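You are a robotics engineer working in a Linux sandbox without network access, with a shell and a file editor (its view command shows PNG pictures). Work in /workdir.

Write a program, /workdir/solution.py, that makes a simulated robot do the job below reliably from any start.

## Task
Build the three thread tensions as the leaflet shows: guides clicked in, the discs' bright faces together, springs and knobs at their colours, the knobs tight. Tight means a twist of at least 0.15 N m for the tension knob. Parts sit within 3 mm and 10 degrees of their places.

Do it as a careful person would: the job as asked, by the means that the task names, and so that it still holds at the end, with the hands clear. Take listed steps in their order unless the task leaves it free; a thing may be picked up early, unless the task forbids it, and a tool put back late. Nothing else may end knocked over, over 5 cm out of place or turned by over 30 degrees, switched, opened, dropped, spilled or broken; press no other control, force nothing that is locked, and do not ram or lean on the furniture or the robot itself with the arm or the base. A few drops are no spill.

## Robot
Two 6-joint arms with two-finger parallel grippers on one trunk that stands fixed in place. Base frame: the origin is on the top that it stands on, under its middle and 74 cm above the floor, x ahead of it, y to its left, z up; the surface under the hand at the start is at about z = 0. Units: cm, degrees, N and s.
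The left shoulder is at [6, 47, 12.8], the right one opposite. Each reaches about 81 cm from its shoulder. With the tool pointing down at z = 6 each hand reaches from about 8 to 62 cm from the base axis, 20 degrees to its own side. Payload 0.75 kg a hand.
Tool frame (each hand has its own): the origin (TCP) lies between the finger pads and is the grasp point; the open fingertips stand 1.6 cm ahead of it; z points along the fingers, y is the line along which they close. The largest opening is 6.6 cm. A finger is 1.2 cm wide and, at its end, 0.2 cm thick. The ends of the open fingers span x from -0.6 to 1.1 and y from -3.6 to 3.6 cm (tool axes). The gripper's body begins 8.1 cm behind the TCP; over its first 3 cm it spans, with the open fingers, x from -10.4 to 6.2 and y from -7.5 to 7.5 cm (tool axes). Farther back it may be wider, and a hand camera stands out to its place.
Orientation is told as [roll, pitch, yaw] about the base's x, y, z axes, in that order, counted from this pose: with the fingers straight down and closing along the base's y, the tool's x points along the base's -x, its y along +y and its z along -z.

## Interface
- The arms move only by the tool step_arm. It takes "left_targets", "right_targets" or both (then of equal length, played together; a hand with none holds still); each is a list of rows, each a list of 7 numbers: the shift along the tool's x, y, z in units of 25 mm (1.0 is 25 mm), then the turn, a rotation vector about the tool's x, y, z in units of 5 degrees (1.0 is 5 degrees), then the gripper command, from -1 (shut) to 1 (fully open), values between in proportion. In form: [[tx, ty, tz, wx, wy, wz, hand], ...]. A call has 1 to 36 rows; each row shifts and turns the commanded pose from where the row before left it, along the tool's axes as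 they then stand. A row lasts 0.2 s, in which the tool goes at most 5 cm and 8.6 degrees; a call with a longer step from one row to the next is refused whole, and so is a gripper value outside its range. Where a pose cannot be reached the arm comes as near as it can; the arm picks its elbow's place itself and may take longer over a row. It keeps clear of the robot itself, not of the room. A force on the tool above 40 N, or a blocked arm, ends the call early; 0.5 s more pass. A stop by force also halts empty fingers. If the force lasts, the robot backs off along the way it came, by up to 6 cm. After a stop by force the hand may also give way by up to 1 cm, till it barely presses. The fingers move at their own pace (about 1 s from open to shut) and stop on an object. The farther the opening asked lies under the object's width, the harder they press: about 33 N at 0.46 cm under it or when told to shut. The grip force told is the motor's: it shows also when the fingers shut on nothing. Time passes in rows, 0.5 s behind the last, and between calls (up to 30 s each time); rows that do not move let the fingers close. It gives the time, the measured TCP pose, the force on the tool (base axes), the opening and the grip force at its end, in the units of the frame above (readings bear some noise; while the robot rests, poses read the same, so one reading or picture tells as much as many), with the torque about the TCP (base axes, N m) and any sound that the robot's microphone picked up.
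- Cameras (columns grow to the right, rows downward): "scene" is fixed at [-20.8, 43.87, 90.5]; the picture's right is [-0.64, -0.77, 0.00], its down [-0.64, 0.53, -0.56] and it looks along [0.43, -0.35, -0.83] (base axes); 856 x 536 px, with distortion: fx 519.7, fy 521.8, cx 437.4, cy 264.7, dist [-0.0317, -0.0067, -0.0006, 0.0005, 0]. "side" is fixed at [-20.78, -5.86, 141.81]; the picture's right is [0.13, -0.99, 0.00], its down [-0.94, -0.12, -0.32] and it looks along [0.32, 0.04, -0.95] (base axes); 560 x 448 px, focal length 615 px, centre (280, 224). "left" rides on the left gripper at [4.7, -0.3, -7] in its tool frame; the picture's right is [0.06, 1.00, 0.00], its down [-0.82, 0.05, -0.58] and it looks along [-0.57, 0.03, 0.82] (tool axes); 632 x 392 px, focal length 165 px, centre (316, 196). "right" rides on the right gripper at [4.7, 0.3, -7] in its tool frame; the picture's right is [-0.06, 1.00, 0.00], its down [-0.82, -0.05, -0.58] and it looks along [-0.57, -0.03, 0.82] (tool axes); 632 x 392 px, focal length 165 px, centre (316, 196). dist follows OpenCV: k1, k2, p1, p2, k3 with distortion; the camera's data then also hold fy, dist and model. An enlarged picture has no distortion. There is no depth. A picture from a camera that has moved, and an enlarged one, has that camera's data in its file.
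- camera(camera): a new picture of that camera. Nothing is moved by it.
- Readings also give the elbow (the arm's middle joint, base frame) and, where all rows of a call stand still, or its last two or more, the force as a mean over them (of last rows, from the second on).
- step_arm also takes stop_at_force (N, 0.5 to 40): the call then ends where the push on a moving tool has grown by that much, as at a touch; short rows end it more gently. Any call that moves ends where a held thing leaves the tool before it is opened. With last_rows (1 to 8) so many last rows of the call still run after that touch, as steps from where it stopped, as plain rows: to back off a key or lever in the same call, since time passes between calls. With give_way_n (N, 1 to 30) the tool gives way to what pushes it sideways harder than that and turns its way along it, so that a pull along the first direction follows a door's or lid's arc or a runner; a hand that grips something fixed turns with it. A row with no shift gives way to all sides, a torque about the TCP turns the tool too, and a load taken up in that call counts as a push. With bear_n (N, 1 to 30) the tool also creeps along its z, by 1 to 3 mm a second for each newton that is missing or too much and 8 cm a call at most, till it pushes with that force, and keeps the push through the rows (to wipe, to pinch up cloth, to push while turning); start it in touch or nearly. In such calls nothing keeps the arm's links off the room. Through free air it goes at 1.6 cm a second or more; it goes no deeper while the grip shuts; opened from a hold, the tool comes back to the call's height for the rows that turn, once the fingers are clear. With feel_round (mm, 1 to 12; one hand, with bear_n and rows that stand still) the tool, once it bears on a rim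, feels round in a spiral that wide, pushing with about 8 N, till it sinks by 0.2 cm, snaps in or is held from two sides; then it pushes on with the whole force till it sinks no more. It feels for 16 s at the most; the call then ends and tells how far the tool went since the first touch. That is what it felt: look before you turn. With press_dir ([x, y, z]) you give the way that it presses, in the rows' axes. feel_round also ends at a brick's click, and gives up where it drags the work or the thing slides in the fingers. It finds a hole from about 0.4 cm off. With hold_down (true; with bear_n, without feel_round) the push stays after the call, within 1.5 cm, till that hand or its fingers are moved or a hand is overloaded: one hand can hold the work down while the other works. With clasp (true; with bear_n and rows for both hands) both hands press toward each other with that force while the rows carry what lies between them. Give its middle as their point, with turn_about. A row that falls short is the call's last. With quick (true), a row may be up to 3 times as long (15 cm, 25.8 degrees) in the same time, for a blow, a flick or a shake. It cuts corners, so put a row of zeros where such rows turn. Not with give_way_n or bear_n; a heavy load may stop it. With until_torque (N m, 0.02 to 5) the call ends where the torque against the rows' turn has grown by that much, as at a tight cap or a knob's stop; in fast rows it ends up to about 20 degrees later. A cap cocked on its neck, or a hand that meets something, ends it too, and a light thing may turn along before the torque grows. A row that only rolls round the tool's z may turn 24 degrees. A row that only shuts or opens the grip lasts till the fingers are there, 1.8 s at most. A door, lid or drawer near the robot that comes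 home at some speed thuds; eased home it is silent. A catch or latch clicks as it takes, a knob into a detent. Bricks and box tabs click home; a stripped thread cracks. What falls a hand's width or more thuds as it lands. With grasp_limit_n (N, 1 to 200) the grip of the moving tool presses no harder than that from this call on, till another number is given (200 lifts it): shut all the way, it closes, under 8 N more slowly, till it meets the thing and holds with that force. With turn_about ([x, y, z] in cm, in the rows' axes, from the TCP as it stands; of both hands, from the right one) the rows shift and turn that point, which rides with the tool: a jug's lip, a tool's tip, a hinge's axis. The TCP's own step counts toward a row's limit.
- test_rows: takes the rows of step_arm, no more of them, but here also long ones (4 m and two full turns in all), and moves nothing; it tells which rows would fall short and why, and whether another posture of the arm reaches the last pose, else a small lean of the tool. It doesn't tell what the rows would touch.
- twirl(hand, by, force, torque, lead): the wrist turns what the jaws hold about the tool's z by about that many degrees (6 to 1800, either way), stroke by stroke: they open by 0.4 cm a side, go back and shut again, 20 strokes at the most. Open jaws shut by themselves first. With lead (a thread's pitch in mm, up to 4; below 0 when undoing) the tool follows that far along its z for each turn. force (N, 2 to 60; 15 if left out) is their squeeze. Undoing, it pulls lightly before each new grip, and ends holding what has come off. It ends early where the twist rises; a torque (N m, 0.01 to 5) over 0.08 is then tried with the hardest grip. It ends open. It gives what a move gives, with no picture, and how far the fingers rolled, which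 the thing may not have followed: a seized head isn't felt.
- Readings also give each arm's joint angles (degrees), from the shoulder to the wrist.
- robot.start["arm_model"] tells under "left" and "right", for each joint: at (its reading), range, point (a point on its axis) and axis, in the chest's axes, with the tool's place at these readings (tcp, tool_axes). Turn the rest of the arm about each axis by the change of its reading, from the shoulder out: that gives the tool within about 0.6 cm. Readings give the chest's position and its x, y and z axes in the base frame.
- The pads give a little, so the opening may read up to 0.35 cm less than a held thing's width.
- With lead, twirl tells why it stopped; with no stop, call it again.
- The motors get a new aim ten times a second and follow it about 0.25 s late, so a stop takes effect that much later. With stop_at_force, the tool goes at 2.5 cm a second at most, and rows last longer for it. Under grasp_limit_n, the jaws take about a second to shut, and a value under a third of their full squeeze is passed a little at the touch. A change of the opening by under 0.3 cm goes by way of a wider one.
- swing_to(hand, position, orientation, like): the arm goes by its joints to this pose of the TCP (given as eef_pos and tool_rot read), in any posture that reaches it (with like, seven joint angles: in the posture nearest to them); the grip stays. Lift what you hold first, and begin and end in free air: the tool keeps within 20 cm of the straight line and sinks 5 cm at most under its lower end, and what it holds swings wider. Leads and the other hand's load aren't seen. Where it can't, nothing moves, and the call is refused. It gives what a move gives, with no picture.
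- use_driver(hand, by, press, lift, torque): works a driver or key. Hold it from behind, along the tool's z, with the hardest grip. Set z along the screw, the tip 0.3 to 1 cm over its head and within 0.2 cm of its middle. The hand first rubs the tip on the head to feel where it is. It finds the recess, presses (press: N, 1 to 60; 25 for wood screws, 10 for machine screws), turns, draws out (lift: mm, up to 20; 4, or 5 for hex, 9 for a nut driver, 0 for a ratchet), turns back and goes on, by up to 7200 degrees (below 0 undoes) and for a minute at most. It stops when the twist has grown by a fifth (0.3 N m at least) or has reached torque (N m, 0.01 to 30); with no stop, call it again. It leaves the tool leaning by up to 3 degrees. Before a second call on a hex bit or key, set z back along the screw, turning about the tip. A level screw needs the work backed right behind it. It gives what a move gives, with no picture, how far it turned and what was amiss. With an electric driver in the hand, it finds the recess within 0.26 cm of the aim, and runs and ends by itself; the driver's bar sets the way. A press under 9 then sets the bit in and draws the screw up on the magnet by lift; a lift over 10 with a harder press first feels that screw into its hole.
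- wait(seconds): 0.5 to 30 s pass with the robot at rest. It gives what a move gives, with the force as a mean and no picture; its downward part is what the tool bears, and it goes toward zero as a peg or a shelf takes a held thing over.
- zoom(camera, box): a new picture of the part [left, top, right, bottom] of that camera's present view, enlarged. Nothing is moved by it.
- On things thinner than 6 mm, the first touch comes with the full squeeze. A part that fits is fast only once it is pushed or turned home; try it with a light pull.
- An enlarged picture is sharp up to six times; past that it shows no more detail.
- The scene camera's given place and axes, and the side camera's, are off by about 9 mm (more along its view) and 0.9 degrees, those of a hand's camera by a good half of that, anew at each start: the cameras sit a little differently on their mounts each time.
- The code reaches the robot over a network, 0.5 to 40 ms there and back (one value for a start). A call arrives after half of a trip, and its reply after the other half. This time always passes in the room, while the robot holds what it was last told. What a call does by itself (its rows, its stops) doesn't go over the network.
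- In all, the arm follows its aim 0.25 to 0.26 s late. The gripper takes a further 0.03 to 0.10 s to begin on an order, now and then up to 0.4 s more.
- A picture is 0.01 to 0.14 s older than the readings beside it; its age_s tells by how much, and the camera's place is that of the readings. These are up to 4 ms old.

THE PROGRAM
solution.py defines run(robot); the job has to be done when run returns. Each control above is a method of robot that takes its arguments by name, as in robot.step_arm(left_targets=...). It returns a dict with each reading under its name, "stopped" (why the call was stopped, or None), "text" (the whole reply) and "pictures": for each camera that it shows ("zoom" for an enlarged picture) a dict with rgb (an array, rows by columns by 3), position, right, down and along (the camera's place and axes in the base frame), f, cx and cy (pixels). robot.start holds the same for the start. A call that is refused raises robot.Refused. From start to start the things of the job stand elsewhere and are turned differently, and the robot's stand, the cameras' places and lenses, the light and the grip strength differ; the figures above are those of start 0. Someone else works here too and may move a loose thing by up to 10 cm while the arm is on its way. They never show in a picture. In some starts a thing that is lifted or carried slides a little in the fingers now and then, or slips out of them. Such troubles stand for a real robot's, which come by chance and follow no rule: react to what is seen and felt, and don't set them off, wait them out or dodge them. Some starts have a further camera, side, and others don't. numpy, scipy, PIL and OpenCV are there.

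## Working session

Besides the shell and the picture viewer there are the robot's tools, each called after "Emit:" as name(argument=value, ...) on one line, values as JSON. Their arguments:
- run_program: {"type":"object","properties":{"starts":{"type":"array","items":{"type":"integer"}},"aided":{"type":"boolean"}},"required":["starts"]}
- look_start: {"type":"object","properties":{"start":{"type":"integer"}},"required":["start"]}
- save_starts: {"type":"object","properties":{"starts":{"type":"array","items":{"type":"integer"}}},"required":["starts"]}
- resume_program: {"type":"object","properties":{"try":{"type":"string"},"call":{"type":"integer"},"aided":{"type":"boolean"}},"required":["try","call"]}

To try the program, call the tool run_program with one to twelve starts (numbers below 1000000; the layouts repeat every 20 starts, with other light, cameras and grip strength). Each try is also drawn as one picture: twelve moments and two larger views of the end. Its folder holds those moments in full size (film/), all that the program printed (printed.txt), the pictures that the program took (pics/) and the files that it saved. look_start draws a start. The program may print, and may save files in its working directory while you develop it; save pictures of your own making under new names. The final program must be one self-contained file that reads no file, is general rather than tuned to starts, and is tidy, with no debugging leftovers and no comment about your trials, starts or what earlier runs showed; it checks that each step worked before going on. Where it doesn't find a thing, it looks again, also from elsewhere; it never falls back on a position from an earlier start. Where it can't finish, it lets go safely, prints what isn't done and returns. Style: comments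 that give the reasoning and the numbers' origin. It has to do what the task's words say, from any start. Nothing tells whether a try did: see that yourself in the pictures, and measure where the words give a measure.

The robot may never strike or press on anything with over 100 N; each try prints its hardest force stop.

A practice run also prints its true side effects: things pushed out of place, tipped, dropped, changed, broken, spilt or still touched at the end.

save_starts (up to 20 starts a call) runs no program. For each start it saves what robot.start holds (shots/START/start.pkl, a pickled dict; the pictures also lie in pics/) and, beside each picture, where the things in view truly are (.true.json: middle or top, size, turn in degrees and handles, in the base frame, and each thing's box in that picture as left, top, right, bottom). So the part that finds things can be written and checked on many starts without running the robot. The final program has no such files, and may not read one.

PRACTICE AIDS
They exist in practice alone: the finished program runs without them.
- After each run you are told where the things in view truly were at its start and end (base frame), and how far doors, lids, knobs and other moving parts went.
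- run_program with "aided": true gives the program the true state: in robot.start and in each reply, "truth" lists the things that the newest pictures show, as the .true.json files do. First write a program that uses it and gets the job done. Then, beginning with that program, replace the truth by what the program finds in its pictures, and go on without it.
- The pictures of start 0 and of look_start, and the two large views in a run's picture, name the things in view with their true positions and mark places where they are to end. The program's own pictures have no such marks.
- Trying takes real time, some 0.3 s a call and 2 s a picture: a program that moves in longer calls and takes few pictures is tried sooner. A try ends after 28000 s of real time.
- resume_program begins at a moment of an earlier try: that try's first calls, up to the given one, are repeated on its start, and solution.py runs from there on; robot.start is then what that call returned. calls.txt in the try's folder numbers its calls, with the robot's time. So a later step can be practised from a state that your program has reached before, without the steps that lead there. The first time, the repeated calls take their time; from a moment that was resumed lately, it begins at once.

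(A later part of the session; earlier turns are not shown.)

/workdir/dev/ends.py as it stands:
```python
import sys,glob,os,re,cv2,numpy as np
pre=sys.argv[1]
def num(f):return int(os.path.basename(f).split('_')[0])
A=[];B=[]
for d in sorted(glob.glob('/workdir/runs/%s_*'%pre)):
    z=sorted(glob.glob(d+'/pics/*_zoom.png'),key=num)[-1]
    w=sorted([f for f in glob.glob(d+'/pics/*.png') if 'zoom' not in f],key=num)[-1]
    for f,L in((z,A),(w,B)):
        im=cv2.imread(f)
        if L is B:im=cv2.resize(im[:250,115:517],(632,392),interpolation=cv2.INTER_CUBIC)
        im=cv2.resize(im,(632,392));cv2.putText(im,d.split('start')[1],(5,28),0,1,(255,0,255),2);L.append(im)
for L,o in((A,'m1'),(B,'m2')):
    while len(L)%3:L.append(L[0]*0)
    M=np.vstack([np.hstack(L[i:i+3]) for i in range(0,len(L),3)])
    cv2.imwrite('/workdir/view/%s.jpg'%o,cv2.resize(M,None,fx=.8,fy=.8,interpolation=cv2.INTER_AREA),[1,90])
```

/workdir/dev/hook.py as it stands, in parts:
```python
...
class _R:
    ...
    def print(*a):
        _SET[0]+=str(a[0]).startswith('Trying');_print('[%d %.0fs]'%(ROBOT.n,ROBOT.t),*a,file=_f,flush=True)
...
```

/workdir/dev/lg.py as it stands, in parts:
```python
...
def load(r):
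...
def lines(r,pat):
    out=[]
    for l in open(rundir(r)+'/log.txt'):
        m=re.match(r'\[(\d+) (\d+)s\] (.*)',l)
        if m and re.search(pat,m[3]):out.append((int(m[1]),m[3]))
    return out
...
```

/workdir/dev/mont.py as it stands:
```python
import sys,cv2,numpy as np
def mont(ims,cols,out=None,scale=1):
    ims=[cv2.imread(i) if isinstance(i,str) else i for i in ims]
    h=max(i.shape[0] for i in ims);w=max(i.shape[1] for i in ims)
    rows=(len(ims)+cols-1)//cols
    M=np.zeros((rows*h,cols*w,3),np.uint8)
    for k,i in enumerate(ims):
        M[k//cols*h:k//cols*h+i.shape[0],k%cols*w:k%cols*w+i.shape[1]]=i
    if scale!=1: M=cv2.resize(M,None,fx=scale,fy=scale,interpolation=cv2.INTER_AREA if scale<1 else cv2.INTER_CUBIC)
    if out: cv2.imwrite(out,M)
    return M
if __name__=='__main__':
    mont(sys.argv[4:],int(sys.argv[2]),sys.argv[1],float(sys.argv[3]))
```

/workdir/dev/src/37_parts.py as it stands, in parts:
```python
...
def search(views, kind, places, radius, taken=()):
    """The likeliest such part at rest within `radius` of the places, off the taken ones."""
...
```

Emit:
run_program(starts=[300,302,303,305,306,307,308,310,301,315,318,319])

```text
start 300: the program ran to its end; ended at 1514 s after 695 calls; force stops 0; side effects: none; picture: runs/026_start300/film.png
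truly, at the start (base frame, cm): tension disc middle [16.5, 26.5, 2.3], turned -90.0 degrees; tension disc middle [23.0, 26.5, 2.3], turned -90.0 degrees; spring seat middle [29.5, 26.5, 2.5], turned -90.0 degrees; tension spring middle [29.5, -11.3, 2.9], turned -90.0 degrees; tension disc middle [16.5, 32.3, 2.3], turned -90.0 degrees; tension disc middle [23.0, 32.3, 2.3], turned -90.0 degrees; spring seat middle [29.5, 32.3, 2.5], turned -90.0 degrees; tension spring middle [29.5, -17.1, 2.9], turned -90.0 degrees; tension disc middle [16.5, 38.1, 2.3], turned -90.0 degrees; tension disc middle [23.0, 38.1, 2.3], turned -90.0 degrees; spring seat middle [29.5, 38.1, 2.5], turned -90.0 degrees; tension spring middle [29.5, -5.5, 2.9], turned -90.0 degrees; tension knob middle [21.9, -19.0, 2.4], turned -153.0 degrees; thread guide middle [7.3, -9.4, 1.5], turned -102.0 degrees; tension knob middle [22.5, -5.5, 2.4], turned -90.0 degrees; thread guide middle [19.1, -14.6, 2.8], turned -72.0 degrees
truly, at the end (base frame, cm): tension disc middle [20.3, 17.4, 4.4], turned -59.0 degrees; tension disc middle [20.3, 17.4, 4.7], turned -51.0 degrees; spring seat middle [20.3, 17.4, 5.3], turned -111.0 degrees; tension spring middle [20.3, 17.5, 6.4], turned -89.0 degrees; tension disc middle [20.3, 10.5, 4.4], turned -74.0 degrees; tension disc middle [20.3, 10.5, 4.7], turned -109.0 degrees; spring seat middle [20.3, 10.5, 5.3], turned -125.0 degrees; tension spring middle [20.2, 10.4, 6.4], turned -125.0 degrees; tension disc middle [20.2, 3.5, 4.4], turned 149.0 degrees; tension disc middle [20.2, 3.5, 4.7], turned -112.0 degrees; spring seat middle [20.2, 3.5, 5.3], turned -126.0 degrees; tension spring middle [20.2, 3.4, 6.4], turned -87.0 degrees; tension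 knob middle [20.3, 17.5, 8.3], turned -46.0 degrees; thread guide middle [24.1, 17.5, 4.5], turned -90.0 degrees; tension knob middle [20.2, 10.5, 8.3], turned 18.0 degrees; thread guide middle [24.0, 10.5, 4.5], turned -91.0 degrees

start 302: the program ran to its end; ended at 1334 s after 657 calls; force stops 0; side effects: none; picture: runs/026_start302/film.png
truly, at the start (base frame, cm): tension disc middle [26.5, 11.5, 2.3], turned -90.0 degrees; tension disc middle [33.0, 11.5, 2.3], turned -90.0 degrees; spring seat middle [39.5, 11.5, 2.5], turned -90.0 degrees; tension spring middle [39.5, -26.3, 2.9], turned -90.0 degrees; tension disc middle [26.5, 17.3, 2.3], turned -90.0 degrees; tension disc middle [33.0, 17.3, 2.3], turned -90.0 degrees; spring seat middle [39.5, 17.3, 2.5], turned -90.0 degrees; tension spring middle [39.5, -32.1, 2.9], turned -90.0 degrees; tension disc middle [26.5, 23.1, 2.3], turned -90.0 degrees; tension disc middle [33.0, 23.1, 2.3], turned -90.0 degrees; spring seat middle [39.5, 23.1, 2.5], turned -90.0 degrees; tension spring middle [39.5, -20.5, 2.9], turned -90.0 degrees; tension knob middle [30.6, -39.1, 1.1], turned -24.0 degrees; thread guide middle [26.0, -20.5, 2.9], turned -90.0 degrees; tension knob middle [32.5, -20.5, 2.4], turned -90.0 degrees; thread guide middle [22.5, -28.4, 2.8], turned 175.0 degrees
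truly, at the end (base frame, cm): tension disc middle [30.2, 2.5, 4.4], turned -59.0 degrees; tension disc middle [30.2, 2.5, 4.7], turned -72.0 degrees; spring seat middle [30.2, 2.5, 5.3], turned -89.0 degrees; tension spring middle [30.1, 2.4, 6.4], turned -60.0 degrees; tension disc middle [30.2, -4.4, 4.4], turned -107.0 degrees; tension disc middle [30.2, -4.5, 4.7], turned -124.0 degrees; spring seat middle [30.2, -4.4, 5.3], turned -109.0 degrees; tension spring middle [30.2, -4.4, 6.4], turned -55.0 degrees; tension disc middle [30.2, -11.5, 4.4], turned -121.0 degrees; tension disc middle [30.2, -11.5, 4.7], turned -121.0 degrees; spring seat middle [30.2, -11.5, 5.3], turned -143.0 degrees; tension spring middle [30.1, -11.4, 6.4], turned -5.0 degrees; tension knob middle [30.2, 2.5, 8.3], turned -108.0 degrees; thread guide middle [34.0, -11.5, 4.5], turned -91.0 degrees; tension knob middle [30.2, -4.5, 8.3], turned -33.0 degrees; thread guide middle [34.0, 2.5, 4.5], turned 90.0 degrees

start 303: the program ran to its end; ended at 1392 s after 678 calls; force stops 0; side effects: none; picture: runs/026_start303/film.png
truly, at the start (base frame, cm): tension disc middle [21.5, 16.5, 2.3], turned -90.0 degrees; tension disc middle [28.0, 16.5, 2.3], turned -90.0 degrees; spring seat middle [34.5, 16.5, 2.5], turned -90.0 degrees; tension spring middle [34.5, -21.3, 2.9], turned -90.0 degrees; tension disc middle [21.5, 22.3, 2.3], turned -90.0 degrees; tension disc middle [28.0, 22.3, 2.3], turned -90.0 degrees; spring seat middle [34.5, 22.3, 2.5], turned -90.0 degrees; tension spring middle [34.5, -27.1, 2.9], turned -90.0 degrees; tension disc middle [21.5, 28.1, 2.3], turned -90.0 degrees; tension disc middle [28.0, 28.1, 2.3], turned -90.0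 degrees; spring seat middle [34.5, 28.1, 2.5], turned -90.0 degrees; tension spring middle [34.5, -15.5, 2.9], turned -90.0 degrees; tension knob middle [24.8, -32.7, 1.5], turned -5.0 degrees; thread guide middle [13.4, -9.6, 1.5], turned -53.0 degrees; tension knob middle [27.5, -15.5, 2.4], turned -90.0 degrees; thread guide middle [17.3, -24.1, 2.8], turned 58.0 degrees
truly, at the end (base frame, cm): tension disc middle [25.2, 7.5, 4.4], turned -60.0 degrees; tension disc middle [25.2, 7.5, 4.7], turned -86.0 degrees; spring seat middle [25.2, 7.5, 5.3], turned -81.0 degrees; tension spring middle [25.1, 7.6, 6.4], turned -61.0 degrees; tension disc middle [25.2, 0.5, 4.4], turned -91.0 degrees; tension disc middle [25.2, 0.5, 4.7], turned -111.0 degrees; spring seat middle [25.2, 0.5, 5.3], turned -122.0 degrees; tension spring middle [25.1, 0.5, 6.4], turned -46.0 degrees; tension disc middle [25.2, -6.5, 4.4], turned -118.0 degrees; tension disc middle [25.2, -6.5, 4.7], turned -121.0 degrees; spring seat middle [25.2, -6.5, 5.3], turned -130.0 degrees; tension spring middle [25.1, -6.4, 6.4], turned -80.0 degrees; tension knob middle [25.2, 7.5, 8.3], turned -68.0 degrees; thread guide middle [29.0, 7.5, 4.5], turned -90.0 degrees; tension knob middle [25.2, 0.5, 8.3], turned 28.0 degrees; thread guide middle [29.0, 0.5, 4.5], turned 90.0 degrees

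start 305: the program ran to its end; ended at 1363 s after 654 calls; force stops 0; side effects: none; picture: runs/026_start305/film.png
truly, at the start (base frame, cm): tension disc middle [16.5, 6.5, 2.3], turned -90.0 degrees; tension disc middle [23.0, 6.5, 2.3], turned -90.0 degrees; spring seat middle [29.5, 6.5, 2.5], turned -90.0 degrees; tension spring middle [29.5, -31.3, 2.9], turned -90.0 degrees; tension disc middle [16.5, 12.3, 2.3], turned -90.0 degrees; tension disc middle [23.0, 12.3, 2.3], turned -90.0 degrees; spring seat middle [29.5, 12.3, 2.5], turned -90.0 degrees; tension spring middle [29.5, -37.1, 2.9], turned -90.0 degrees; tension disc middle [16.5, 18.1, 2.3], turned -90.0 degrees; tension disc middle [23.0, 18.1, 2.3], turned -90.0 degrees; spring seat middle [29.5, 18.1, 2.5], turned -90.0 degrees; tension spring middle [29.5, -25.5, 2.9], turned -90.0 degrees; tension knob middle [23.9, -44.0, 1.1], turned 162.0 degrees; thread guide middle [7.3, -26.1, 1.5], turned -107.0 degrees; tension knob middle [22.5, -25.5, 2.4], turned -90.0 degrees; thread guide middle [12.2, -30.1, 2.8], turned -164.0 degrees
truly, at the end (base frame, cm): tension disc middle [20.2, -2.5, 4.4], turned -44.0 degrees; tension disc middle [20.2, -2.6, 4.7], turned -53.0 degrees; spring seat middle [20.2, -2.6, 5.3], turned -81.0 degrees; tension spring middle [20.2, -2.5, 6.4], turned -50.0 degrees; tension disc middle [20.2, -9.6, 4.4], turned -121.0 degrees; tension disc middle [20.2, -9.5, 4.7], turned -111.0 degrees; spring seat middle [20.2, -9.5, 5.3], turned -127.0 degrees; tension spring middle [20.1, -9.6, 6.4], turned -45.0 degrees; tension disc middle [20.2, -16.5, 4.4], turned -122.0 degrees; tension disc middle [20.2, -16.5, 4.7], turned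 -103.0 degrees; spring seat middle [20.2, -16.5, 5.3], turned -126.0 degrees; tension spring middle [20.2, -16.5, 6.4], turned -77.0 degrees; tension knob middle [20.2, -2.5, 8.3], turned -39.0 degrees; thread guide middle [24.0, -2.5, 4.5], turned -90.0 degrees; tension knob middle [20.2, -9.5, 8.3], turned 20.0 degrees; thread guide middle [24.0, -9.5, 4.5], turned -90.0 degrees

start 306: the program ran to its end; ended at 1267 s after 620 calls; force stops 0; side effects: none; picture: runs/026_start306/film.png
truly, at the start (base frame, cm): tension disc middle [16.5, 16.5, 2.3], turned -90.0 degrees; tension disc middle [23.0, 16.5, 2.3], turned -90.0 degrees; spring seat middle [29.5, 16.5, 2.5], turned -90.0 degrees; tension spring middle [29.5, -21.3, 2.9], turned -90.0 degrees; tension disc middle [16.5, 22.3, 2.3], turned -90.0 degrees; tension disc middle [23.0, 22.3, 2.3], turned -90.0 degrees; spring seat middle [29.5, 22.3, 2.5], turned -90.0 degrees; tension spring middle [29.5, -27.1, 2.9], turned -90.0 degrees; tension disc middle [16.5, 28.1, 2.3], turned -90.0 degrees; tension disc middle [23.0, 28.1, 2.3], turned -90.0 degrees; spring seat middle [29.5, 28.1, 2.5], turned -90.0 degrees; tension spring middle [29.5, -15.5, 2.9], turned -90.0 degrees; tension knob middle [27.6, -35.5, 1.1], turned -114.0 degrees; thread guide middle [16.0, -15.5, 2.9], turned -90.0 degrees; tension knob middle [22.5, -15.5, 2.4], turned -90.0 degrees; thread guide middle [18.8, -17.3, 2.8], turned 153.0 degrees
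truly, at the end (base frame, cm): tension disc middle [20.1, 7.5, 4.4], turned -59.0 degrees; tension disc middle [20.1, 7.5, 4.7], turned -85.0 degrees; spring seat middle [20.1, 7.5, 5.3], turned -90.0 degrees; tension spring middle [20.0, 7.4, 6.4], turned -59.0 degrees; tension disc middle [20.1, 0.5, 4.4], turned -86.0 degrees; tension disc middle [20.2, 0.5, 4.7], turned -112.0 degrees; spring seat middle [20.2, 0.5, 5.3], turned -107.0 degrees; tension spring middle [20.0, 0.4, 6.4], turned -65.0 degrees; tension disc middle [20.2, -6.5, 4.4], turned -104.0 degrees; tension disc middle [20.2, -6.5, 4.7], turned -124.0 degrees; spring seat middle [20.2, -6.5, 5.3], turned -116.0 degrees; tension spring middle [20.2, -6.4, 6.4], turned -86.0 degrees; tension knob middle [20.1, 7.5, 8.3], turned 4.0 degrees; thread guide middle [24.0, -6.5, 4.5], turned -90.0 degrees; tension knob middle [20.1, 0.5, 8.3], turned 82.0 degrees; thread guide middle [23.9, 7.5, 4.5], turned 90.0 degrees

start 307: the program ran to its end; ended at 1374 s after 667 calls; force stops 0; side effects: none; picture: runs/026_start307/film.png
truly, at the start (base frame, cm): tension disc middle [16.5, 21.5, 2.3], turned -90.0 degrees; tension disc middle [23.0, 21.5, 2.3], turned -90.0 degrees; spring seat middle [29.5, 21.5, 2.5], turned -90.0 degrees; tension spring middle [29.5, -16.3, 2.9], turned -90.0 degrees; tension disc middle [16.5, 27.3, 2.3], turned -90.0 degrees; tension disc middle [23.0, 27.3, 2.3], turned -90.0 degrees; spring seat middle [29.5, 27.3, 2.5], turned -90.0 degrees; tension spring middle [29.5, -22.1, 2.9], turned -90.0 degrees; tension disc middle [16.5, 33.1, 2.3], turned -90.0 degrees; tension disc middle [23.0, 33.1, 2.3], turned -90.0 degrees; spring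 seat middle [29.5, 33.1, 2.5], turned -90.0 degrees; tension spring middle [29.5, -10.5, 2.9], turned -90.0 degrees; tension knob middle [23.9, -29.6, 1.1], turned 2.0 degrees; thread guide middle [10.7, -12.4, 1.5], turned -169.0 degrees; tension knob middle [19.9, -9.8, 2.4], turned 97.0 degrees; thread guide middle [9.9, -19.4, 1.5], turned 148.0 degrees
truly, at the end (base frame, cm): tension disc middle [20.2, 12.5, 4.4], turned -49.0 degrees; tension disc middle [20.2, 12.5, 4.7], turned -101.0 degrees; spring seat middle [20.2, 12.5, 5.3], turned -117.0 degrees; tension spring middle [20.2, 12.6, 6.4], turned -79.0 degrees; tension disc middle [20.2, 5.5, 4.4], turned -88.0 degrees; tension disc middle [20.2, 5.5, 4.7], turned -112.0 degrees; spring seat middle [20.2, 5.5, 5.3], turned -107.0 degrees; tension spring middle [20.2, 5.4, 6.4], turned -58.0 degrees; tension disc middle [20.2, -1.5, 4.4], turned -70.0 degrees; tension disc middle [20.2, -1.5, 4.7], turned -125.0 degrees; spring seat middle [20.2, -1.5, 5.3], turned -130.0 degrees; tension spring middle [20.3, -1.5, 6.4], turned -78.0 degrees; tension knob middle [20.2, 12.5, 8.3], turned 81.0 degrees; thread guide middle [24.0, 12.5, 4.5], turned -90.0 degrees; tension knob middle [20.2, 5.5, 8.3], turned -165.0 degrees; thread guide middle [24.0, 5.5, 4.5], turned 89.0 degrees

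start 308: the program ran to its end; ended at 1372 s after 678 calls; force stops 0; side effects: none; picture: runs/026_start308/film.png
truly, at the start (base frame, cm): tension disc middle [21.5, 16.5, 2.3], turned -90.0 degrees; tension disc middle [28.0, 16.5, 2.3], turned -90.0 degrees; spring seat middle [34.5, 16.5, 2.5], turned -90.0 degrees; tension spring middle [34.5, -21.3, 2.9], turned -90.0 degrees; tension disc middle [21.5, 22.3, 2.3], turned -90.0 degrees; tension disc middle [28.0, 22.3, 2.3], turned -90.0 degrees; spring seat middle [34.5, 22.3, 2.5], turned -90.0 degrees; tension spring middle [34.5, -27.1, 2.9], turned -90.0 degrees; tension disc middle [21.5, 28.1, 2.3], turned -90.0 degrees; tension disc middle [28.0, 28.1, 2.3], turned -90.0 degrees; spring seat middle [34.5, 28.1, 2.5], turned -90.0 degrees; tension spring middle [34.5, -15.5, 2.9], turned -90.0 degrees; tension knob middle [32.2, -32.1, 1.1], turned -171.0 degrees; thread guide middle [15.7, -16.6, 1.5], turned -40.0 degrees; tension knob middle [27.5, -15.5, 2.4], turned -90.0 degrees; thread guide middle [15.6, -21.6, 1.5], turned 46.0 degrees
truly, at the end (base frame, cm): tension disc middle [25.2, 7.5, 4.4], turned -59.0 degrees; tension disc middle [25.2, 7.4, 4.7], turned -84.0 degrees; spring seat middle [25.2, 7.5, 5.3], turned -76.0 degrees; tension spring middle [25.2, 7.5, 6.4], turned -62.0 degrees; tension disc middle [25.2, 0.4, 4.4], turned -87.0 degrees; tension disc middle [25.2, 0.5, 4.7], turned -113.0 degrees; spring seat middle [25.2, 0.5, 5.3], turned -122.0 degrees; tension spring middle [25.1, 0.4, 6.4], turned -47.0 degrees; tension disc middle [25.2, -6.5, 4.4], turned -120.0 degrees; tension disc middle [25.2, -6.5, 4.7], turned -125.0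 degrees; spring seat middle [25.2, -6.5, 5.3], turned -121.0 degrees; tension spring middle [25.2, -6.4, 6.4], turned -67.0 degrees; tension knob middle [25.2, 7.5, 8.3], turned -88.0 degrees; thread guide middle [29.0, 7.5, 4.5], turned -90.0 degrees; tension knob middle [25.2, 0.5, 8.3], turned 19.0 degrees; thread guide middle [29.0, 0.5, 4.5], turned -90.0 degrees

start 310: the program ran to its end; ended at 1362 s after 682 calls; force stops 0; side effects: none; picture: runs/026_start310/film.png
truly, at the start (base frame, cm): tension disc middle [21.5, 26.5, 2.3], turned -90.0 degrees; tension disc middle [28.0, 26.5, 2.3], turned -90.0 degrees; spring seat middle [34.5, 26.5, 2.5], turned -90.0 degrees; tension spring middle [34.5, -11.3, 2.9], turned -90.0 degrees; tension disc middle [21.5, 32.3, 2.3], turned -90.0 degrees; tension disc middle [28.0, 32.3, 2.3], turned -90.0 degrees; spring seat middle [34.5, 32.3, 2.5], turned -90.0 degrees; tension spring middle [34.5, -17.1, 2.9], turned -90.0 degrees; tension disc middle [21.5, 38.1, 2.3], turned -90.0 degrees; tension disc middle [28.0, 38.1, 2.3], turned -90.0 degrees; spring seat middle [34.5, 38.1, 2.5], turned -90.0 degrees; tension spring middle [34.5, -5.5, 2.9], turned -90.0 degrees; tension knob middle [27.4, -19.4, 2.4], turned -26.0 degrees; thread guide middle [17.3, -0.5, 2.8], turned 50.0 degrees; tension knob middle [24.5, -5.8, 2.4], turned -79.0 degrees; thread guide middle [15.2, -11.8, 1.5], turned -62.0 degrees
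truly, at the end (base frame, cm): tension disc middle [25.3, 17.5, 4.4], turned -59.0 degrees; tension disc middle [25.3, 17.5, 4.7], turned -99.0 degrees; spring seat middle [25.3, 17.5, 5.3], turned -117.0 degrees; tension spring middle [25.3, 17.5, 6.4], turned -81.0 degrees; tension disc middle [25.3, 10.5, 4.4], turned -91.0 degrees; tension disc middle [25.3, 10.5, 4.7], turned -114.0 degrees; spring seat middle [25.3, 10.5, 5.3], turned -123.0 degrees; tension spring middle [25.2, 10.5, 6.4], turned -18.0 degrees; tension disc middle [25.2, 3.5, 4.4], turned -89.0 degrees; tension disc middle [25.3, 3.5, 4.7], turned -137.0 degrees; spring seat middle [25.2, 3.5, 5.3], turned -142.0 degrees; tension spring middle [25.1, 3.4, 6.4], turned -85.0 degrees; tension knob middle [25.3, 17.5, 8.3], turned 10.0 degrees; thread guide middle [29.1, 17.5, 4.5], turned 90.0 degrees; tension knob middle [25.3, 10.5, 8.3], turned 26.0 degrees; thread guide middle [29.1, 10.5, 4.5], turned -89.0 degrees

start 301: the program ran to its end; ended at 1366 s after 695 calls; force stops 0; side effects: none; picture: runs/026_start301/film.png
truly, at the start (base frame, cm): tension disc middle [21.5, 11.5, 2.3], turned -90.0 degrees; tension disc middle [28.0, 11.5, 2.3], turned -90.0 degrees; spring seat middle [34.5, 11.5, 2.5], turned -90.0 degrees; tension spring middle [34.5, -26.3, 2.9], turned -90.0 degrees; tension disc middle [21.5, 17.3, 2.3], turned -90.0 degrees; tension disc middle [28.0, 17.3, 2.3], turned -90.0 degrees; spring seat middle [34.5, 17.3, 2.5], turned -90.0 degrees; tension spring middle [34.5, -32.1, 2.9], turned -90.0 degrees; tension disc middle [21.5, 23.1, 2.3], turned -90.0 degrees; tension disc middle [28.0, 23.1, 2.3], turned -90.0 degrees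; spring seat middle [34.5, 23.1, 2.5], turned -90.0 degrees; tension spring middle [34.5, -20.5, 2.9], turned -90.0 degrees; tension knob middle [27.3, -36.7, 1.8], turned -119.0 degrees; thread guide middle [15.1, -18.3, 1.5], turned 165.0 degrees; tension knob middle [27.5, -20.5, 2.4], turned -90.0 degrees; thread guide middle [23.3, -23.9, 2.8], turned -112.0 degrees
truly, at the end (base frame, cm): tension disc middle [25.2, 2.5, 4.4], turned -60.0 degrees; tension disc middle [25.2, 2.5, 4.7], turned -75.0 degrees; spring seat middle [25.2, 2.5, 5.3], turned -82.0 degrees; tension spring middle [25.2, 2.6, 6.4], turned -54.0 degrees; tension disc middle [25.2, -4.5, 4.4], turned -104.0 degrees; tension disc middle [25.2, -4.5, 4.7], turned -111.0 degrees; spring seat middle [25.2, -4.5, 5.3], turned -116.0 degrees; tension spring middle [25.1, -4.6, 6.4], turned -58.0 degrees; tension disc middle [25.2, -11.5, 4.4], turned -105.0 degrees; tension disc middle [25.2, -11.5, 4.7], turned -123.0 degrees; spring seat middle [25.2, -11.5, 5.3], turned -124.0 degrees; tension spring middle [25.2, -11.5, 6.4], turned -75.0 degrees; tension knob middle [25.2, 2.5, 8.3], turned 15.0 degrees; thread guide middle [29.0, 2.5, 4.5], turned 89.0 degrees; tension knob middle [25.2, -4.5, 8.3], turned 14.0 degrees; thread guide middle [29.0, -4.5, 4.5], turned -90.0 degrees

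start 315: the program ran to its end; ended at 1384 s after 691 calls; force stops 0; side effects: none; picture: runs/026_start315/film.png
truly, at the start (base frame, cm): tension disc middle [11.5, 16.5, 2.3], turned -90.0 degrees; tension disc middle [18.0, 16.5, 2.3], turned -90.0 degrees; spring seat middle [24.5, 16.5, 2.5], turned -90.0 degrees; tension spring middle [24.5, -21.3, 2.9], turned -90.0 degrees; tension disc middle [11.5, 22.3, 2.3], turned -90.0 degrees; tension disc middle [18.0, 22.3, 2.3], turned -90.0 degrees; spring seat middle [24.5, 22.3, 2.5], turned -90.0 degrees; tension spring middle [24.5, -27.1, 2.9], turned -90.0 degrees; tension disc middle [11.5, 28.1, 2.3], turned -90.0 degrees; tension disc middle [18.0, 28.1, 2.3], turned -90.0 degrees; spring seat middle [24.5, 28.1, 2.5], turned -90.0 degrees; tension spring middle [24.5, -15.5, 2.9], turned -90.0 degrees; tension knob middle [22.8, -31.8, 1.8], turned 67.0 degrees; thread guide middle [7.8, -15.0, 2.8], turned 149.0 degrees; tension knob middle [17.5, -15.5, 2.4], turned -90.0 degrees; thread guide middle [10.0, -18.7, 2.8], turned -147.0 degrees
truly, at the end (base frame, cm): tension disc middle [15.1, 7.6, 4.4], turned -45.0 degrees; tension disc middle [15.2, 7.6, 4.7], turned -139.0 degrees; spring seat middle [15.2, 7.6, 5.3], turned -118.0 degrees; tension spring middle [15.2, 7.5, 6.4], turned -60.0 degrees; tension disc middle [15.2, 0.6, 4.4], turned -75.0 degrees; tension disc middle [15.2, 0.6, 4.7], turned -107.0 degrees; spring seat middle [15.2, 0.6, 5.3], turned -118.0 degrees; tension spring middle [15.3, 0.7, 6.4], turned -62.0 degrees; tension disc middle [15.2, -6.4, 4.4], turned -59.0 degrees; tension disc middle [15.2, -6.4, 4.7], turned -142.0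 degrees; spring seat middle [15.2, -6.4, 5.3], turned -96.0 degrees; tension spring middle [15.2, -6.3, 6.4], turned -72.0 degrees; tension knob middle [15.2, 7.6, 8.3], turned 131.0 degrees; thread guide middle [19.0, 7.6, 4.5], turned 90.0 degrees; tension knob middle [15.2, 0.6, 8.3], turned -104.0 degrees; thread guide middle [19.0, 0.6, 4.5], turned -90.0 degrees

start 318: the program ran to its end; ended at 1405 s after 691 calls; force stops 0; side effects: none; picture: runs/026_start318/film.png
truly, at the start (base frame, cm): tension disc middle [21.5, 11.5, 2.3], turned -90.0 degrees; tension disc middle [28.0, 11.5, 2.3], turned -90.0 degrees; spring seat middle [34.5, 11.5, 2.5], turned -90.0 degrees; tension spring middle [34.5, -26.3, 2.9], turned -90.0 degrees; tension disc middle [21.5, 17.3, 2.3], turned -90.0 degrees; tension disc middle [28.0, 17.3, 2.3], turned -90.0 degrees; spring seat middle [34.5, 17.3, 2.5], turned -90.0 degrees; tension spring middle [34.5, -32.1, 2.9], turned -90.0 degrees; tension disc middle [21.5, 23.1, 2.3], turned -90.0 degrees; tension disc middle [28.0, 23.1, 2.3], turned -90.0 degrees; spring seat middle [34.5, 23.1, 2.5], turned -90.0 degrees; tension spring middle [34.5, -20.5, 2.9], turned -90.0 degrees; tension knob middle [25.5, -40.5, 1.1], turned -120.0 degrees; thread guide middle [14.1, -20.4, 0.4], turned -116.0 degrees; tension knob middle [29.9, -21.1, 2.4], turned 150.0 degrees; thread guide middle [15.5, -28.0, 1.5], turned 124.0 degrees
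truly, at the end (base frame, cm): tension disc middle [25.2, 2.5, 4.4], turned -60.0 degrees; tension disc middle [25.2, 2.5, 4.7], turned -76.0 degrees; spring seat middle [25.2, 2.6, 5.3], turned -74.0 degrees; tension spring middle [25.1, 2.6, 6.4], turned -55.0 degrees; tension disc middle [25.2, -4.5, 4.4], turned -91.0 degrees; tension disc middle [25.2, -4.4, 4.7], turned -111.0 degrees; spring seat middle [25.1, -4.5, 5.3], turned -120.0 degrees; tension spring middle [25.2, -4.4, 6.4], turned -54.0 degrees; tension disc middle [25.2, -11.5, 4.4], turned -150.0 degrees; tension disc middle [25.2, -11.5, 4.7], turned -125.0 degrees; spring seat middle [25.2, -11.5, 5.3], turned -135.0 degrees; tension spring middle [25.1, -11.5, 6.4], turned -64.0 degrees; tension knob middle [25.2, 2.5, 8.3], turned 44.0 degrees; thread guide middle [29.0, -11.5, 4.5], turned -91.0 degrees; tension knob middle [25.2, -4.5, 8.3], turned -81.0 degrees; thread guide middle [29.0, 2.5, 4.5], turned 90.0 degrees

start 319: the program ran to its end; ended at 1408 s after 708 calls; force stops 0; side effects: none; picture: runs/026_start319/film.png
truly, at the start (base frame, cm): tension disc middle [11.5, 21.5, 2.3], turned -90.0 degrees; tension disc middle [18.0, 21.5, 2.3], turned -90.0 degrees; spring seat middle [24.5, 21.5, 2.5], turned -90.0 degrees; tension spring middle [24.5, -16.3, 2.9], turned -90.0 degrees; tension disc middle [11.5, 27.3, 2.3], turned -90.0 degrees; tension disc middle [18.0, 27.3, 2.3], turned -90.0 degrees; spring seat middle [24.5, 27.3, 2.5], turned -90.0 degrees; tension spring middle [24.5, -22.1, 2.9], turned -90.0 degrees; tension disc middle [11.5, 33.1, 2.3], turned -90.0 degrees; tension disc middle [18.0, 33.1, 2.3], turned -90.0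 degrees; spring seat middle [24.5, 33.1, 2.5], turned -90.0 degrees; tension spring middle [24.5, -10.5, 2.9], turned -90.0 degrees; tension knob middle [13.1, -28.3, 1.1], turned -25.0 degrees; thread guide middle [2.7, -12.5, 1.5], turned -12.0 degrees; tension knob middle [19.5, -10.7, 2.4], turned 127.0 degrees; thread guide middle [8.7, -17.7, 2.8], turned -121.0 degrees
truly, at the end (base frame, cm): tension disc middle [15.2, 12.6, 4.4], turned -45.0 degrees; tension disc middle [15.2, 12.5, 4.7], turned -72.0 degrees; spring seat middle [15.2, 12.5, 5.3], turned -85.0 degrees; tension spring middle [15.2, 12.5, 6.4], turned -76.0 degrees; tension disc middle [15.2, 5.5, 4.4], turned -74.0 degrees; tension disc middle [15.1, 5.6, 4.7], turned -85.0 degrees; spring seat middle [15.2, 5.5, 5.3], turned -122.0 degrees; tension spring middle [15.1, 5.6, 6.4], turned -57.0 degrees; tension disc middle [15.2, -1.5, 4.4], turned -42.0 degrees; tension disc middle [15.2, -1.5, 4.7], turned -78.0 degrees; spring seat middle [15.1, -1.5, 5.3], turned -128.0 degrees; tension spring middle [15.1, -1.5, 6.4], turned -68.0 degrees; tension knob middle [15.2, 12.5, 8.3], turned -1.0 degrees; thread guide middle [19.0, 12.5, 4.5], turned -90.0 degrees; tension knob middle [15.2, 5.5, 8.3], turned -95.0 degrees; thread guide middle [19.0, 5.5, 4.5], turned 90.0 degrees
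```

```bash
cd /workdir; grep "Trying\|Giving\|built\.\|Error\|plate moved" runs/026_*/log.txt | cut -c10-160; cat > dev/audit.py <<'EOF'
from lg import *
from collections import Counter
for d in sorted(glob.glob('/workdir/runs/%s_*'%sys.argv[1])):
    r=os.path.basename(d);L=load(r);S=Counter();F=0;Fn=0
    for n,e in L.items():
        t=e['r'].get('text','')
        for l in t.split('\n'):
            if re.search('sound|heard|microphone',l):S[l[:60]]+=1
        if e['r'].get('stopped') and 'torque' not in str(e['r']['stopped']):S[str(e['r']['stopped'])[:40]]+=1
        for s in('left','right'):
            f=np.linalg.norm(e['r'].get(s+'_ft_force',[0]))
            if f>F:F,Fn=f,n
    st=lines(r,'^stroke');last=[(l) for (n,l),nx in zip(st,st[1:]+[(0,'stroke 0 ')]) if nx[1].startswith('stroke 0 ')]
    print(r[-3:],dict(S),'F %.0f@%d'%(F,Fn),['%s: h%.2f M%.2f'%(l.split()[1],*map(float,l.split()[3:5])) for l in last],'insp',len(lines(r,'^inspected')),'setdown',len(lines(r,'^set down')),'holds',len(lines(r,'^hold')))
EOF
cd dev; python3 audit.py 026; python3 ends.py 026
```

```text
start300/log.txt:[695 1514s] The three tensions are built.
start301/log.txt:[449 748s] Trying again: the yellow knob does not lie as it did.
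start301/log.txt:[695 1366s] The three tensions are built.
start302/log.txt:[657 1334s] The three tensions are built.
start303/log.txt:[678 1392s] The three tensions are built.
start305/log.txt:[654 1363s] The three tensions are built.
start306/log.txt:[620 1267s] The three tensions are built.
start307/log.txt:[667 1374s] The three tensions are built.
start308/log.txt:[678 1372s] The three tensions are built.
start310/log.txt:[682 1362s] The three tensions are built.
start315/log.txt:[90 211s] plate moved [-0.01  0.16 -0.    0.   -0.    0.09]
start315/log.txt:[691 1384s] The three tensions are built.
start318/log.txt:[691 1405s] The three tensions are built.
start319/log.txt:[708 1408s] The three tensions are built.
300 {'heard: snap': 3, 'stopped in row 6 (left hand): it sank an': 1, 'stopped in row 6 (right hand): it sank a': 2} F 18@144 ['8: h-0.12 M0.41', '8: h-0.10 M0.41', '8: h-0.06 M0.42'] insp 8 setdown 2 holds 20
301 {'heard: snap': 3, 'stopped in row 6 (right hand): it sank a': 3} F 16@357 ['8: h-0.06 M0.42', '8: h0.03 M0.42', '8: h-0.15 M0.40'] insp 7 setdown 0 holds 18
302 {'heard: snap': 3, 'stopped in row 6 (right hand): it sank a': 3} F 18@472 ['9: h-0.10 M0.42', '8: h-0.01 M0.47', '8: h-0.00 M0.45'] insp 6 setdown 0 holds 18
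303 {'heard: snap': 3, 'stopped in row 6 (left hand): it sank an': 1, 'stopped in row 6 (right hand): it sank a': 2} F 15@334 ['8: h0.01 M0.41', '8: h-0.15 M0.42', '8: h0.07 M0.46'] insp 5 setdown 1 holds 19
305 {'heard: snap': 3, 'stopped in row 6 (right hand): it sank a': 3} F 17@348 ['8: h-0.04 M0.42', '8: h-0.06 M0.49', '8: h0.07 M0.50'] insp 5 setdown 0 holds 18
306 {'heard: snap': 3, 'stopped in row 6 (right hand): it sank a': 3} F 19@405 ['8: h-0.08 M0.45', '8: h-0.05 M0.42', '8: h0.08 M0.47'] insp 3 setdown 0 holds 18
307 {'heard: snap': 3, 'stopped in row 6 (right hand): it sank a': 3} F 16@524 ['8: h0.09 M0.45', '8: h-0.05 M0.42', '8: h-0.08 M0.45'] insp 4 setdown 1 holds 19
308 {'heard: snap': 3, 'stopped in row 6 (right hand): it sank a': 3} F 16@63 ['8: h0.04 M0.42', '8: h-0.06 M0.43', '8: h-0.01 M0.45'] insp 4 setdown 1 holds 19
310 {'heard: snap': 3, 'stopped in row 6 (left hand): it sank an': 2, 'stopped in row 6 (right hand): it sank a': 1} F 17@607 ['8: h-0.09 M0.41', '8: h-0.11 M0.46', '8: h-0.10 M0.40'] insp 4 setdown 1 holds 19
315 {'heard: snap': 3, 'stopped in row 6 (right hand): it sank a': 3} F 16@448 ['9: h0.30 M0.42', '11: h-0.02 M0.41', '8: h-0.04 M0.43'] insp 6 setdown 0 holds 18
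318 {'heard: snap': 3, 'stopped in row 6 (right hand): it sank a': 2} F 15@269 ['8: h0.03 M0.43', '8: h0.10 M0.42', '8: h-0.04 M0.46'] insp 6 setdown 1 holds 19
319 {'heard: snap': 3, 'stopped in row 6 (right hand): it sank a': 3} F 16@60 ['8: h-0.10 M0.44', '8: h0.03 M0.41', '11: h0.06 M0.43'] insp 4 setdown 1 holds 19
```

View /workdir/view/m1.jpg

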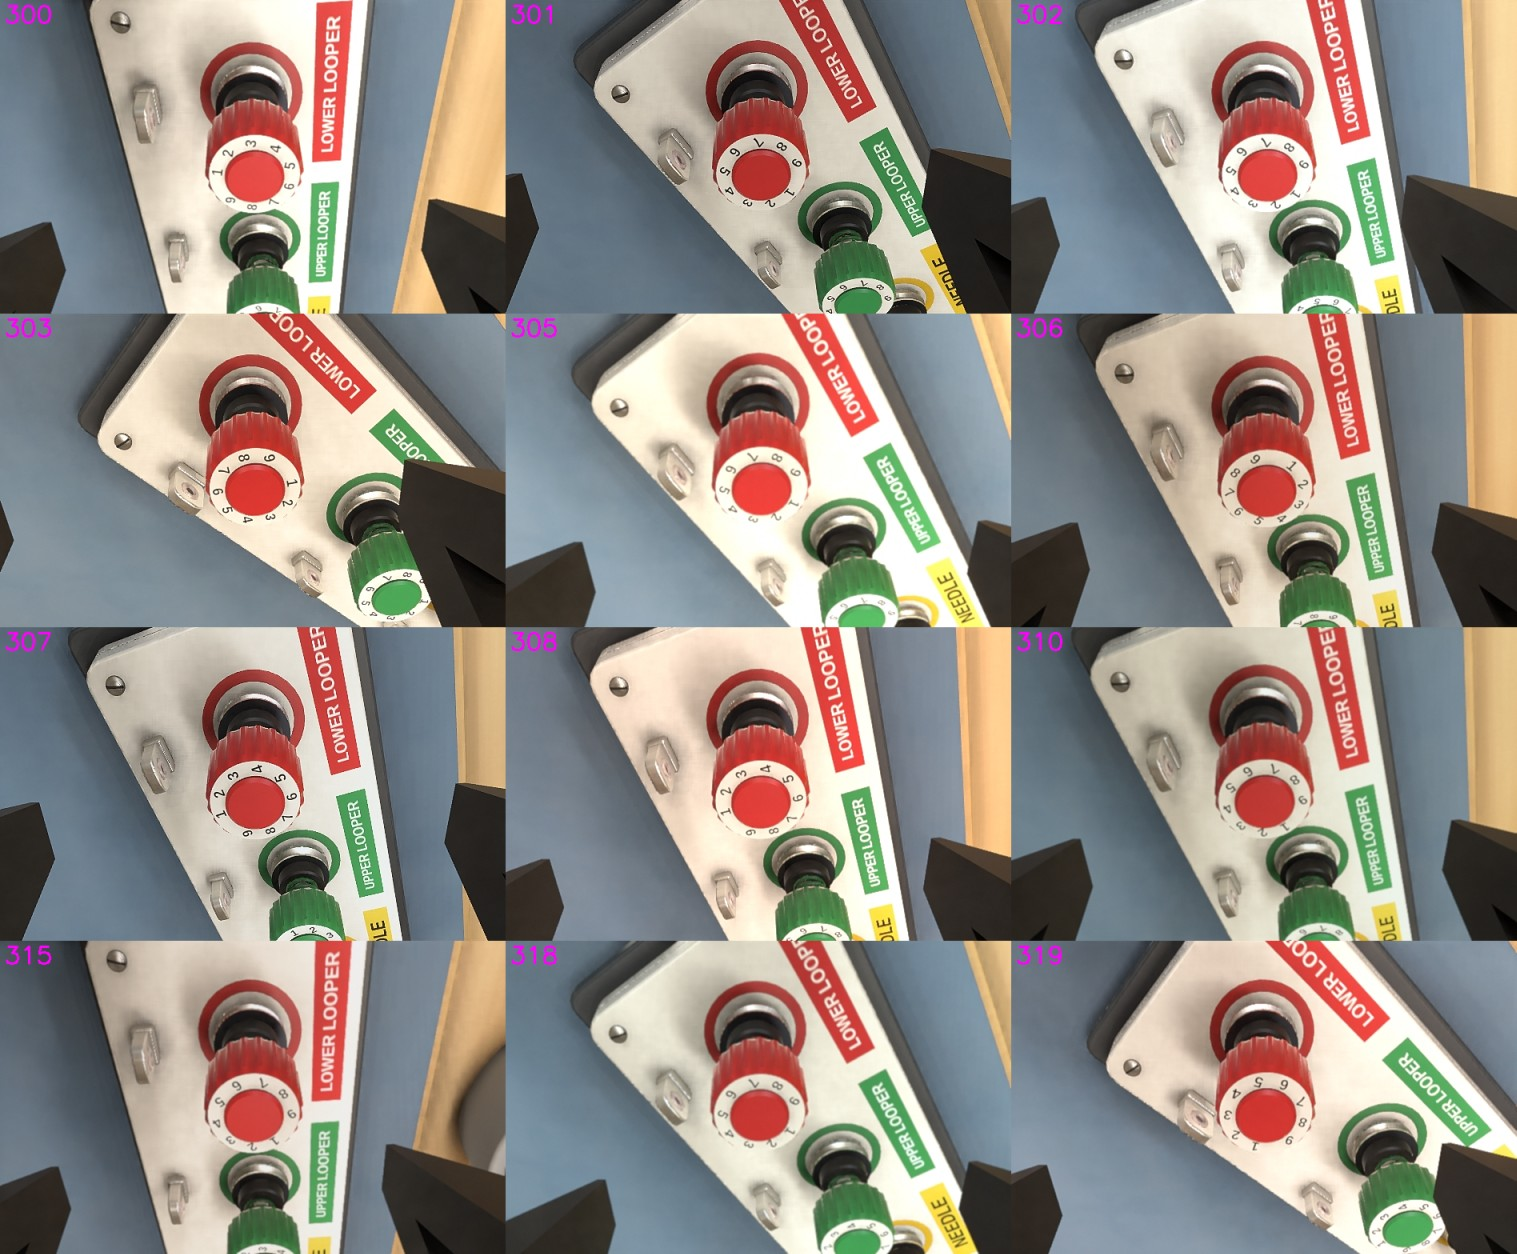

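```bash
cd /workdir && grep -h "plan\|inspected\|set down" runs/026_start300/log.txt | cut -c1-150; echo; grep -h "knob" runs/026_start301/log.txt | sed -n 2,16p | cut -c1-150; python3 dev/lg.py 026_start301 4 0.6 438-470
```

```text
[45 120s] inspected bright guide [-15.42  -9.96   1.45] 0.4427987797511959 [0. 0. 0.] 0
[54 149s] inspected bright guide [-16.16  26.64   1.45] 0.3406645258112832 [0. 0. 0.] 0
[61 167s] inspected bright guide [-12.79 -19.89   1.45] 0.5908158416695649 [-12.89 -19.92   1.45] 0.5047736061741521
[61 167s] plan bright guide [-12.89 -19.92   1.45] [-0.01  0.01  1.  ] 0.5047736061741521 right [-0.16  0.03 -0.99] 0
[80 209s] set down [ 0.11  0.05 -0.08  0.22 -0.1  -0.1 ]
[90 235s] inspected bright guide [  9.11 -10.8    2.75] 0.5597061733203123 [  9.05 -10.7    2.75] 0.5292375701766787
[90 235s] plan bright guide [  9.05 -10.7    2.75] [ 0.   -0.01  1.  ] 0.5292375701766787 left [ 0.13  0.12 -0.98] None
[121 302s] inspected bright guide [ -1.05 -25.09   2.75] 0.41561025339214586 [ -1.07 -25.12   2.75] 0.576197396808575
[121 302s] plan bright guide [ -1.07 -25.12   2.75] [0.   0.01 1.  ] 0.576197396808575 right [-0.06  0.16 -0.99] None
[154 368s] inspected bright guide [ -7.25 -35.33   1.45] 0.5201088277364635 [ -7.33 -35.23   1.45] 0.6258338015640541
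[154 368s] plan bright guide [ -7.33 -35.23   1.45] [ 0.01 -0.01  1.  ] 0.6258338015640541 right [ 0.06  0.16 -0.98] None
[174 403s] plan bright disc [-3.66 16.04  2.25] [0. 0. 1.] 0.8751019642933787 left [-0. -0. -1.] None
[198 446s] plan bright disc [-3.66 21.83  2.25] [0. 0. 1.] 0.8688487722780298 left [-0. -0. -1.] None
[220 479s] plan bright disc [-3.66 27.63  2.25] [ 0. -0.  1.] 0.8729892393979765 left [-0.29  0.18 -0.94] None
[245 525s] plan dark disc [ 2.85 16.06  2.25] [0. 0. 1.] 0.8276001694975114 left [-0. -0. -1.] None
[265 555s] plan dark disc [ 2.86 21.84  2.25] [0. 0. 1.] 0.8335257935741764 left [-0. -0. -1.] None
[287 588s] plan dark disc [ 2.96 27.65  2.25] [0. 0. 1.] 0.9138569563909437 left [-0. -0. -1.] None
[311 626s] plan dark seat [ 9.12 16.02  2.5 ] [0. 0. 1.] 0.8388799204502772 left [-0. -0. -1.] None
[330 655s] plan dark seat [ 9.12 21.82  2.5 ] [0. 0. 1.] 0.8760009280477149 left [-0. -0. -1.] None
[350 687s] plan dark seat [ 9.12 27.63  2.5 ] [0. 0. 1.] 0.8815702850970909 left [-0. -0. -1.] None
[370 721s] plan yellow spring [  9.27 -21.84   2.85] [ 0. -0.  1.] 0.8053972073384782 left [ 0.16 -0.3  -0.94] None
[402 779s] inspected green spring [  9.28 -27.63   2.85] 0.7308090432307064 [  9.26 -27.61   2.86] 0.7912946916885175
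[402 779s] plan green spring [  9.26 -27.61   2.86] [ 0. -0.  1.] 0.7912946916885175 right [-0.09  0.15 -0.98] None
[427 824s] inspected red spring [  9.28 -16.02   2.85] 0.7330718847568798 [  9.29 -16.01   2.85] 0.8596473463319041
[427 824s] plan red spring [  9.29 -16.01   2.85] [-0.  0.  1.] 0.8596473463319041 right [ 0. -0. -1.] None
[451 857s] plan yellow knob [  1.73 -29.49   2.4 ] [-0.  0.  1.] 0.8714825626031858 right [ 0. -0. -1.] 0
[465 881s] set down [-0.08  0.12  0.    0.14 -0.05  0.3 ]
[469 886s] plan yellow knob [ 8.94 -9.87  2.4 ] [-0. -0.  1.] 0.9203605382229899 left [ 0.  0. -1.] None
[549 1106s] plan green knob [  2.28 -16.01   2.4 ] [0. 0. 1.] 0.9153740828956435 left [-0. -0. -1.] None
[621 1315s] plan red knob [  3.07 -22.72   2.4 ] [-0.  0.  1.] 0.9365775003412615 right [ 0. -0. -1.] None

[446 743s] inspected yellow knob [  2.24 -32.18   1.67] 0.6671211443224233 [  2.11 -32.19   1.77] 0.8249794202050209
[446 743s] plan yellow knob [  2.11 -32.19   1.77] [-0.   -0.56  0.83] 0.8249794202050209 right [ 0.01  0.4  -0.91] None
[449 748s] hover yellow knob [ 0.11 -0.1  -0.   -0.    0.01  2.21] -0.12469921930004657
[449 748s] Trying again: the yellow knob does not lie as it did.
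[455 760s] built? yellow knob [ 0.    0.    0.    0.   -0.06]
[458 765s] built? yellow knob [0. 0. 0. 0. 0.]
[464 778s] inspected yellow knob [  2.11 -32.19   1.77] 0 [0. 0. 0.] 0
[473 797s] inspected yellow knob [ -2.86 -34.5    1.1 ] 0.6979277023961069 [ -3.14 -34.04   1.08] 0.8572390879601111
[473 797s] plan yellow knob [ -3.14 -34.04   1.08] [ 0.01 -0.    1.  ] 0.8572390879601111 right [-0.16 -0.08 -0.98] None
[476 805s] hover yellow knob [ 0.01  0.03 -0.   -0.06 -0.08  1.85] 0.8917580311948038
[547 983s] built? yellow knob [0.25 0.25 0.28 0.88 0.88]
[547 983s] plan green knob [  2.31 -16.01   2.4 ] [-0.  0.  1.] 0.8977365869275786 right [ 0. -0. -1.] None
[550 988s] hover green knob [-0.01  0.03 -0.   -0.08  0.06 -1.37] 0.8670368766153596
[618 1173s] built? green knob [0.24 0.26 0.36 0.69 0.73]
[618 1173s] plan red knob [  2.28 -21.78   2.4 ] [ 0. -0.  1.] 0.8963242510717903 right [-0.  0. -1.] None
```

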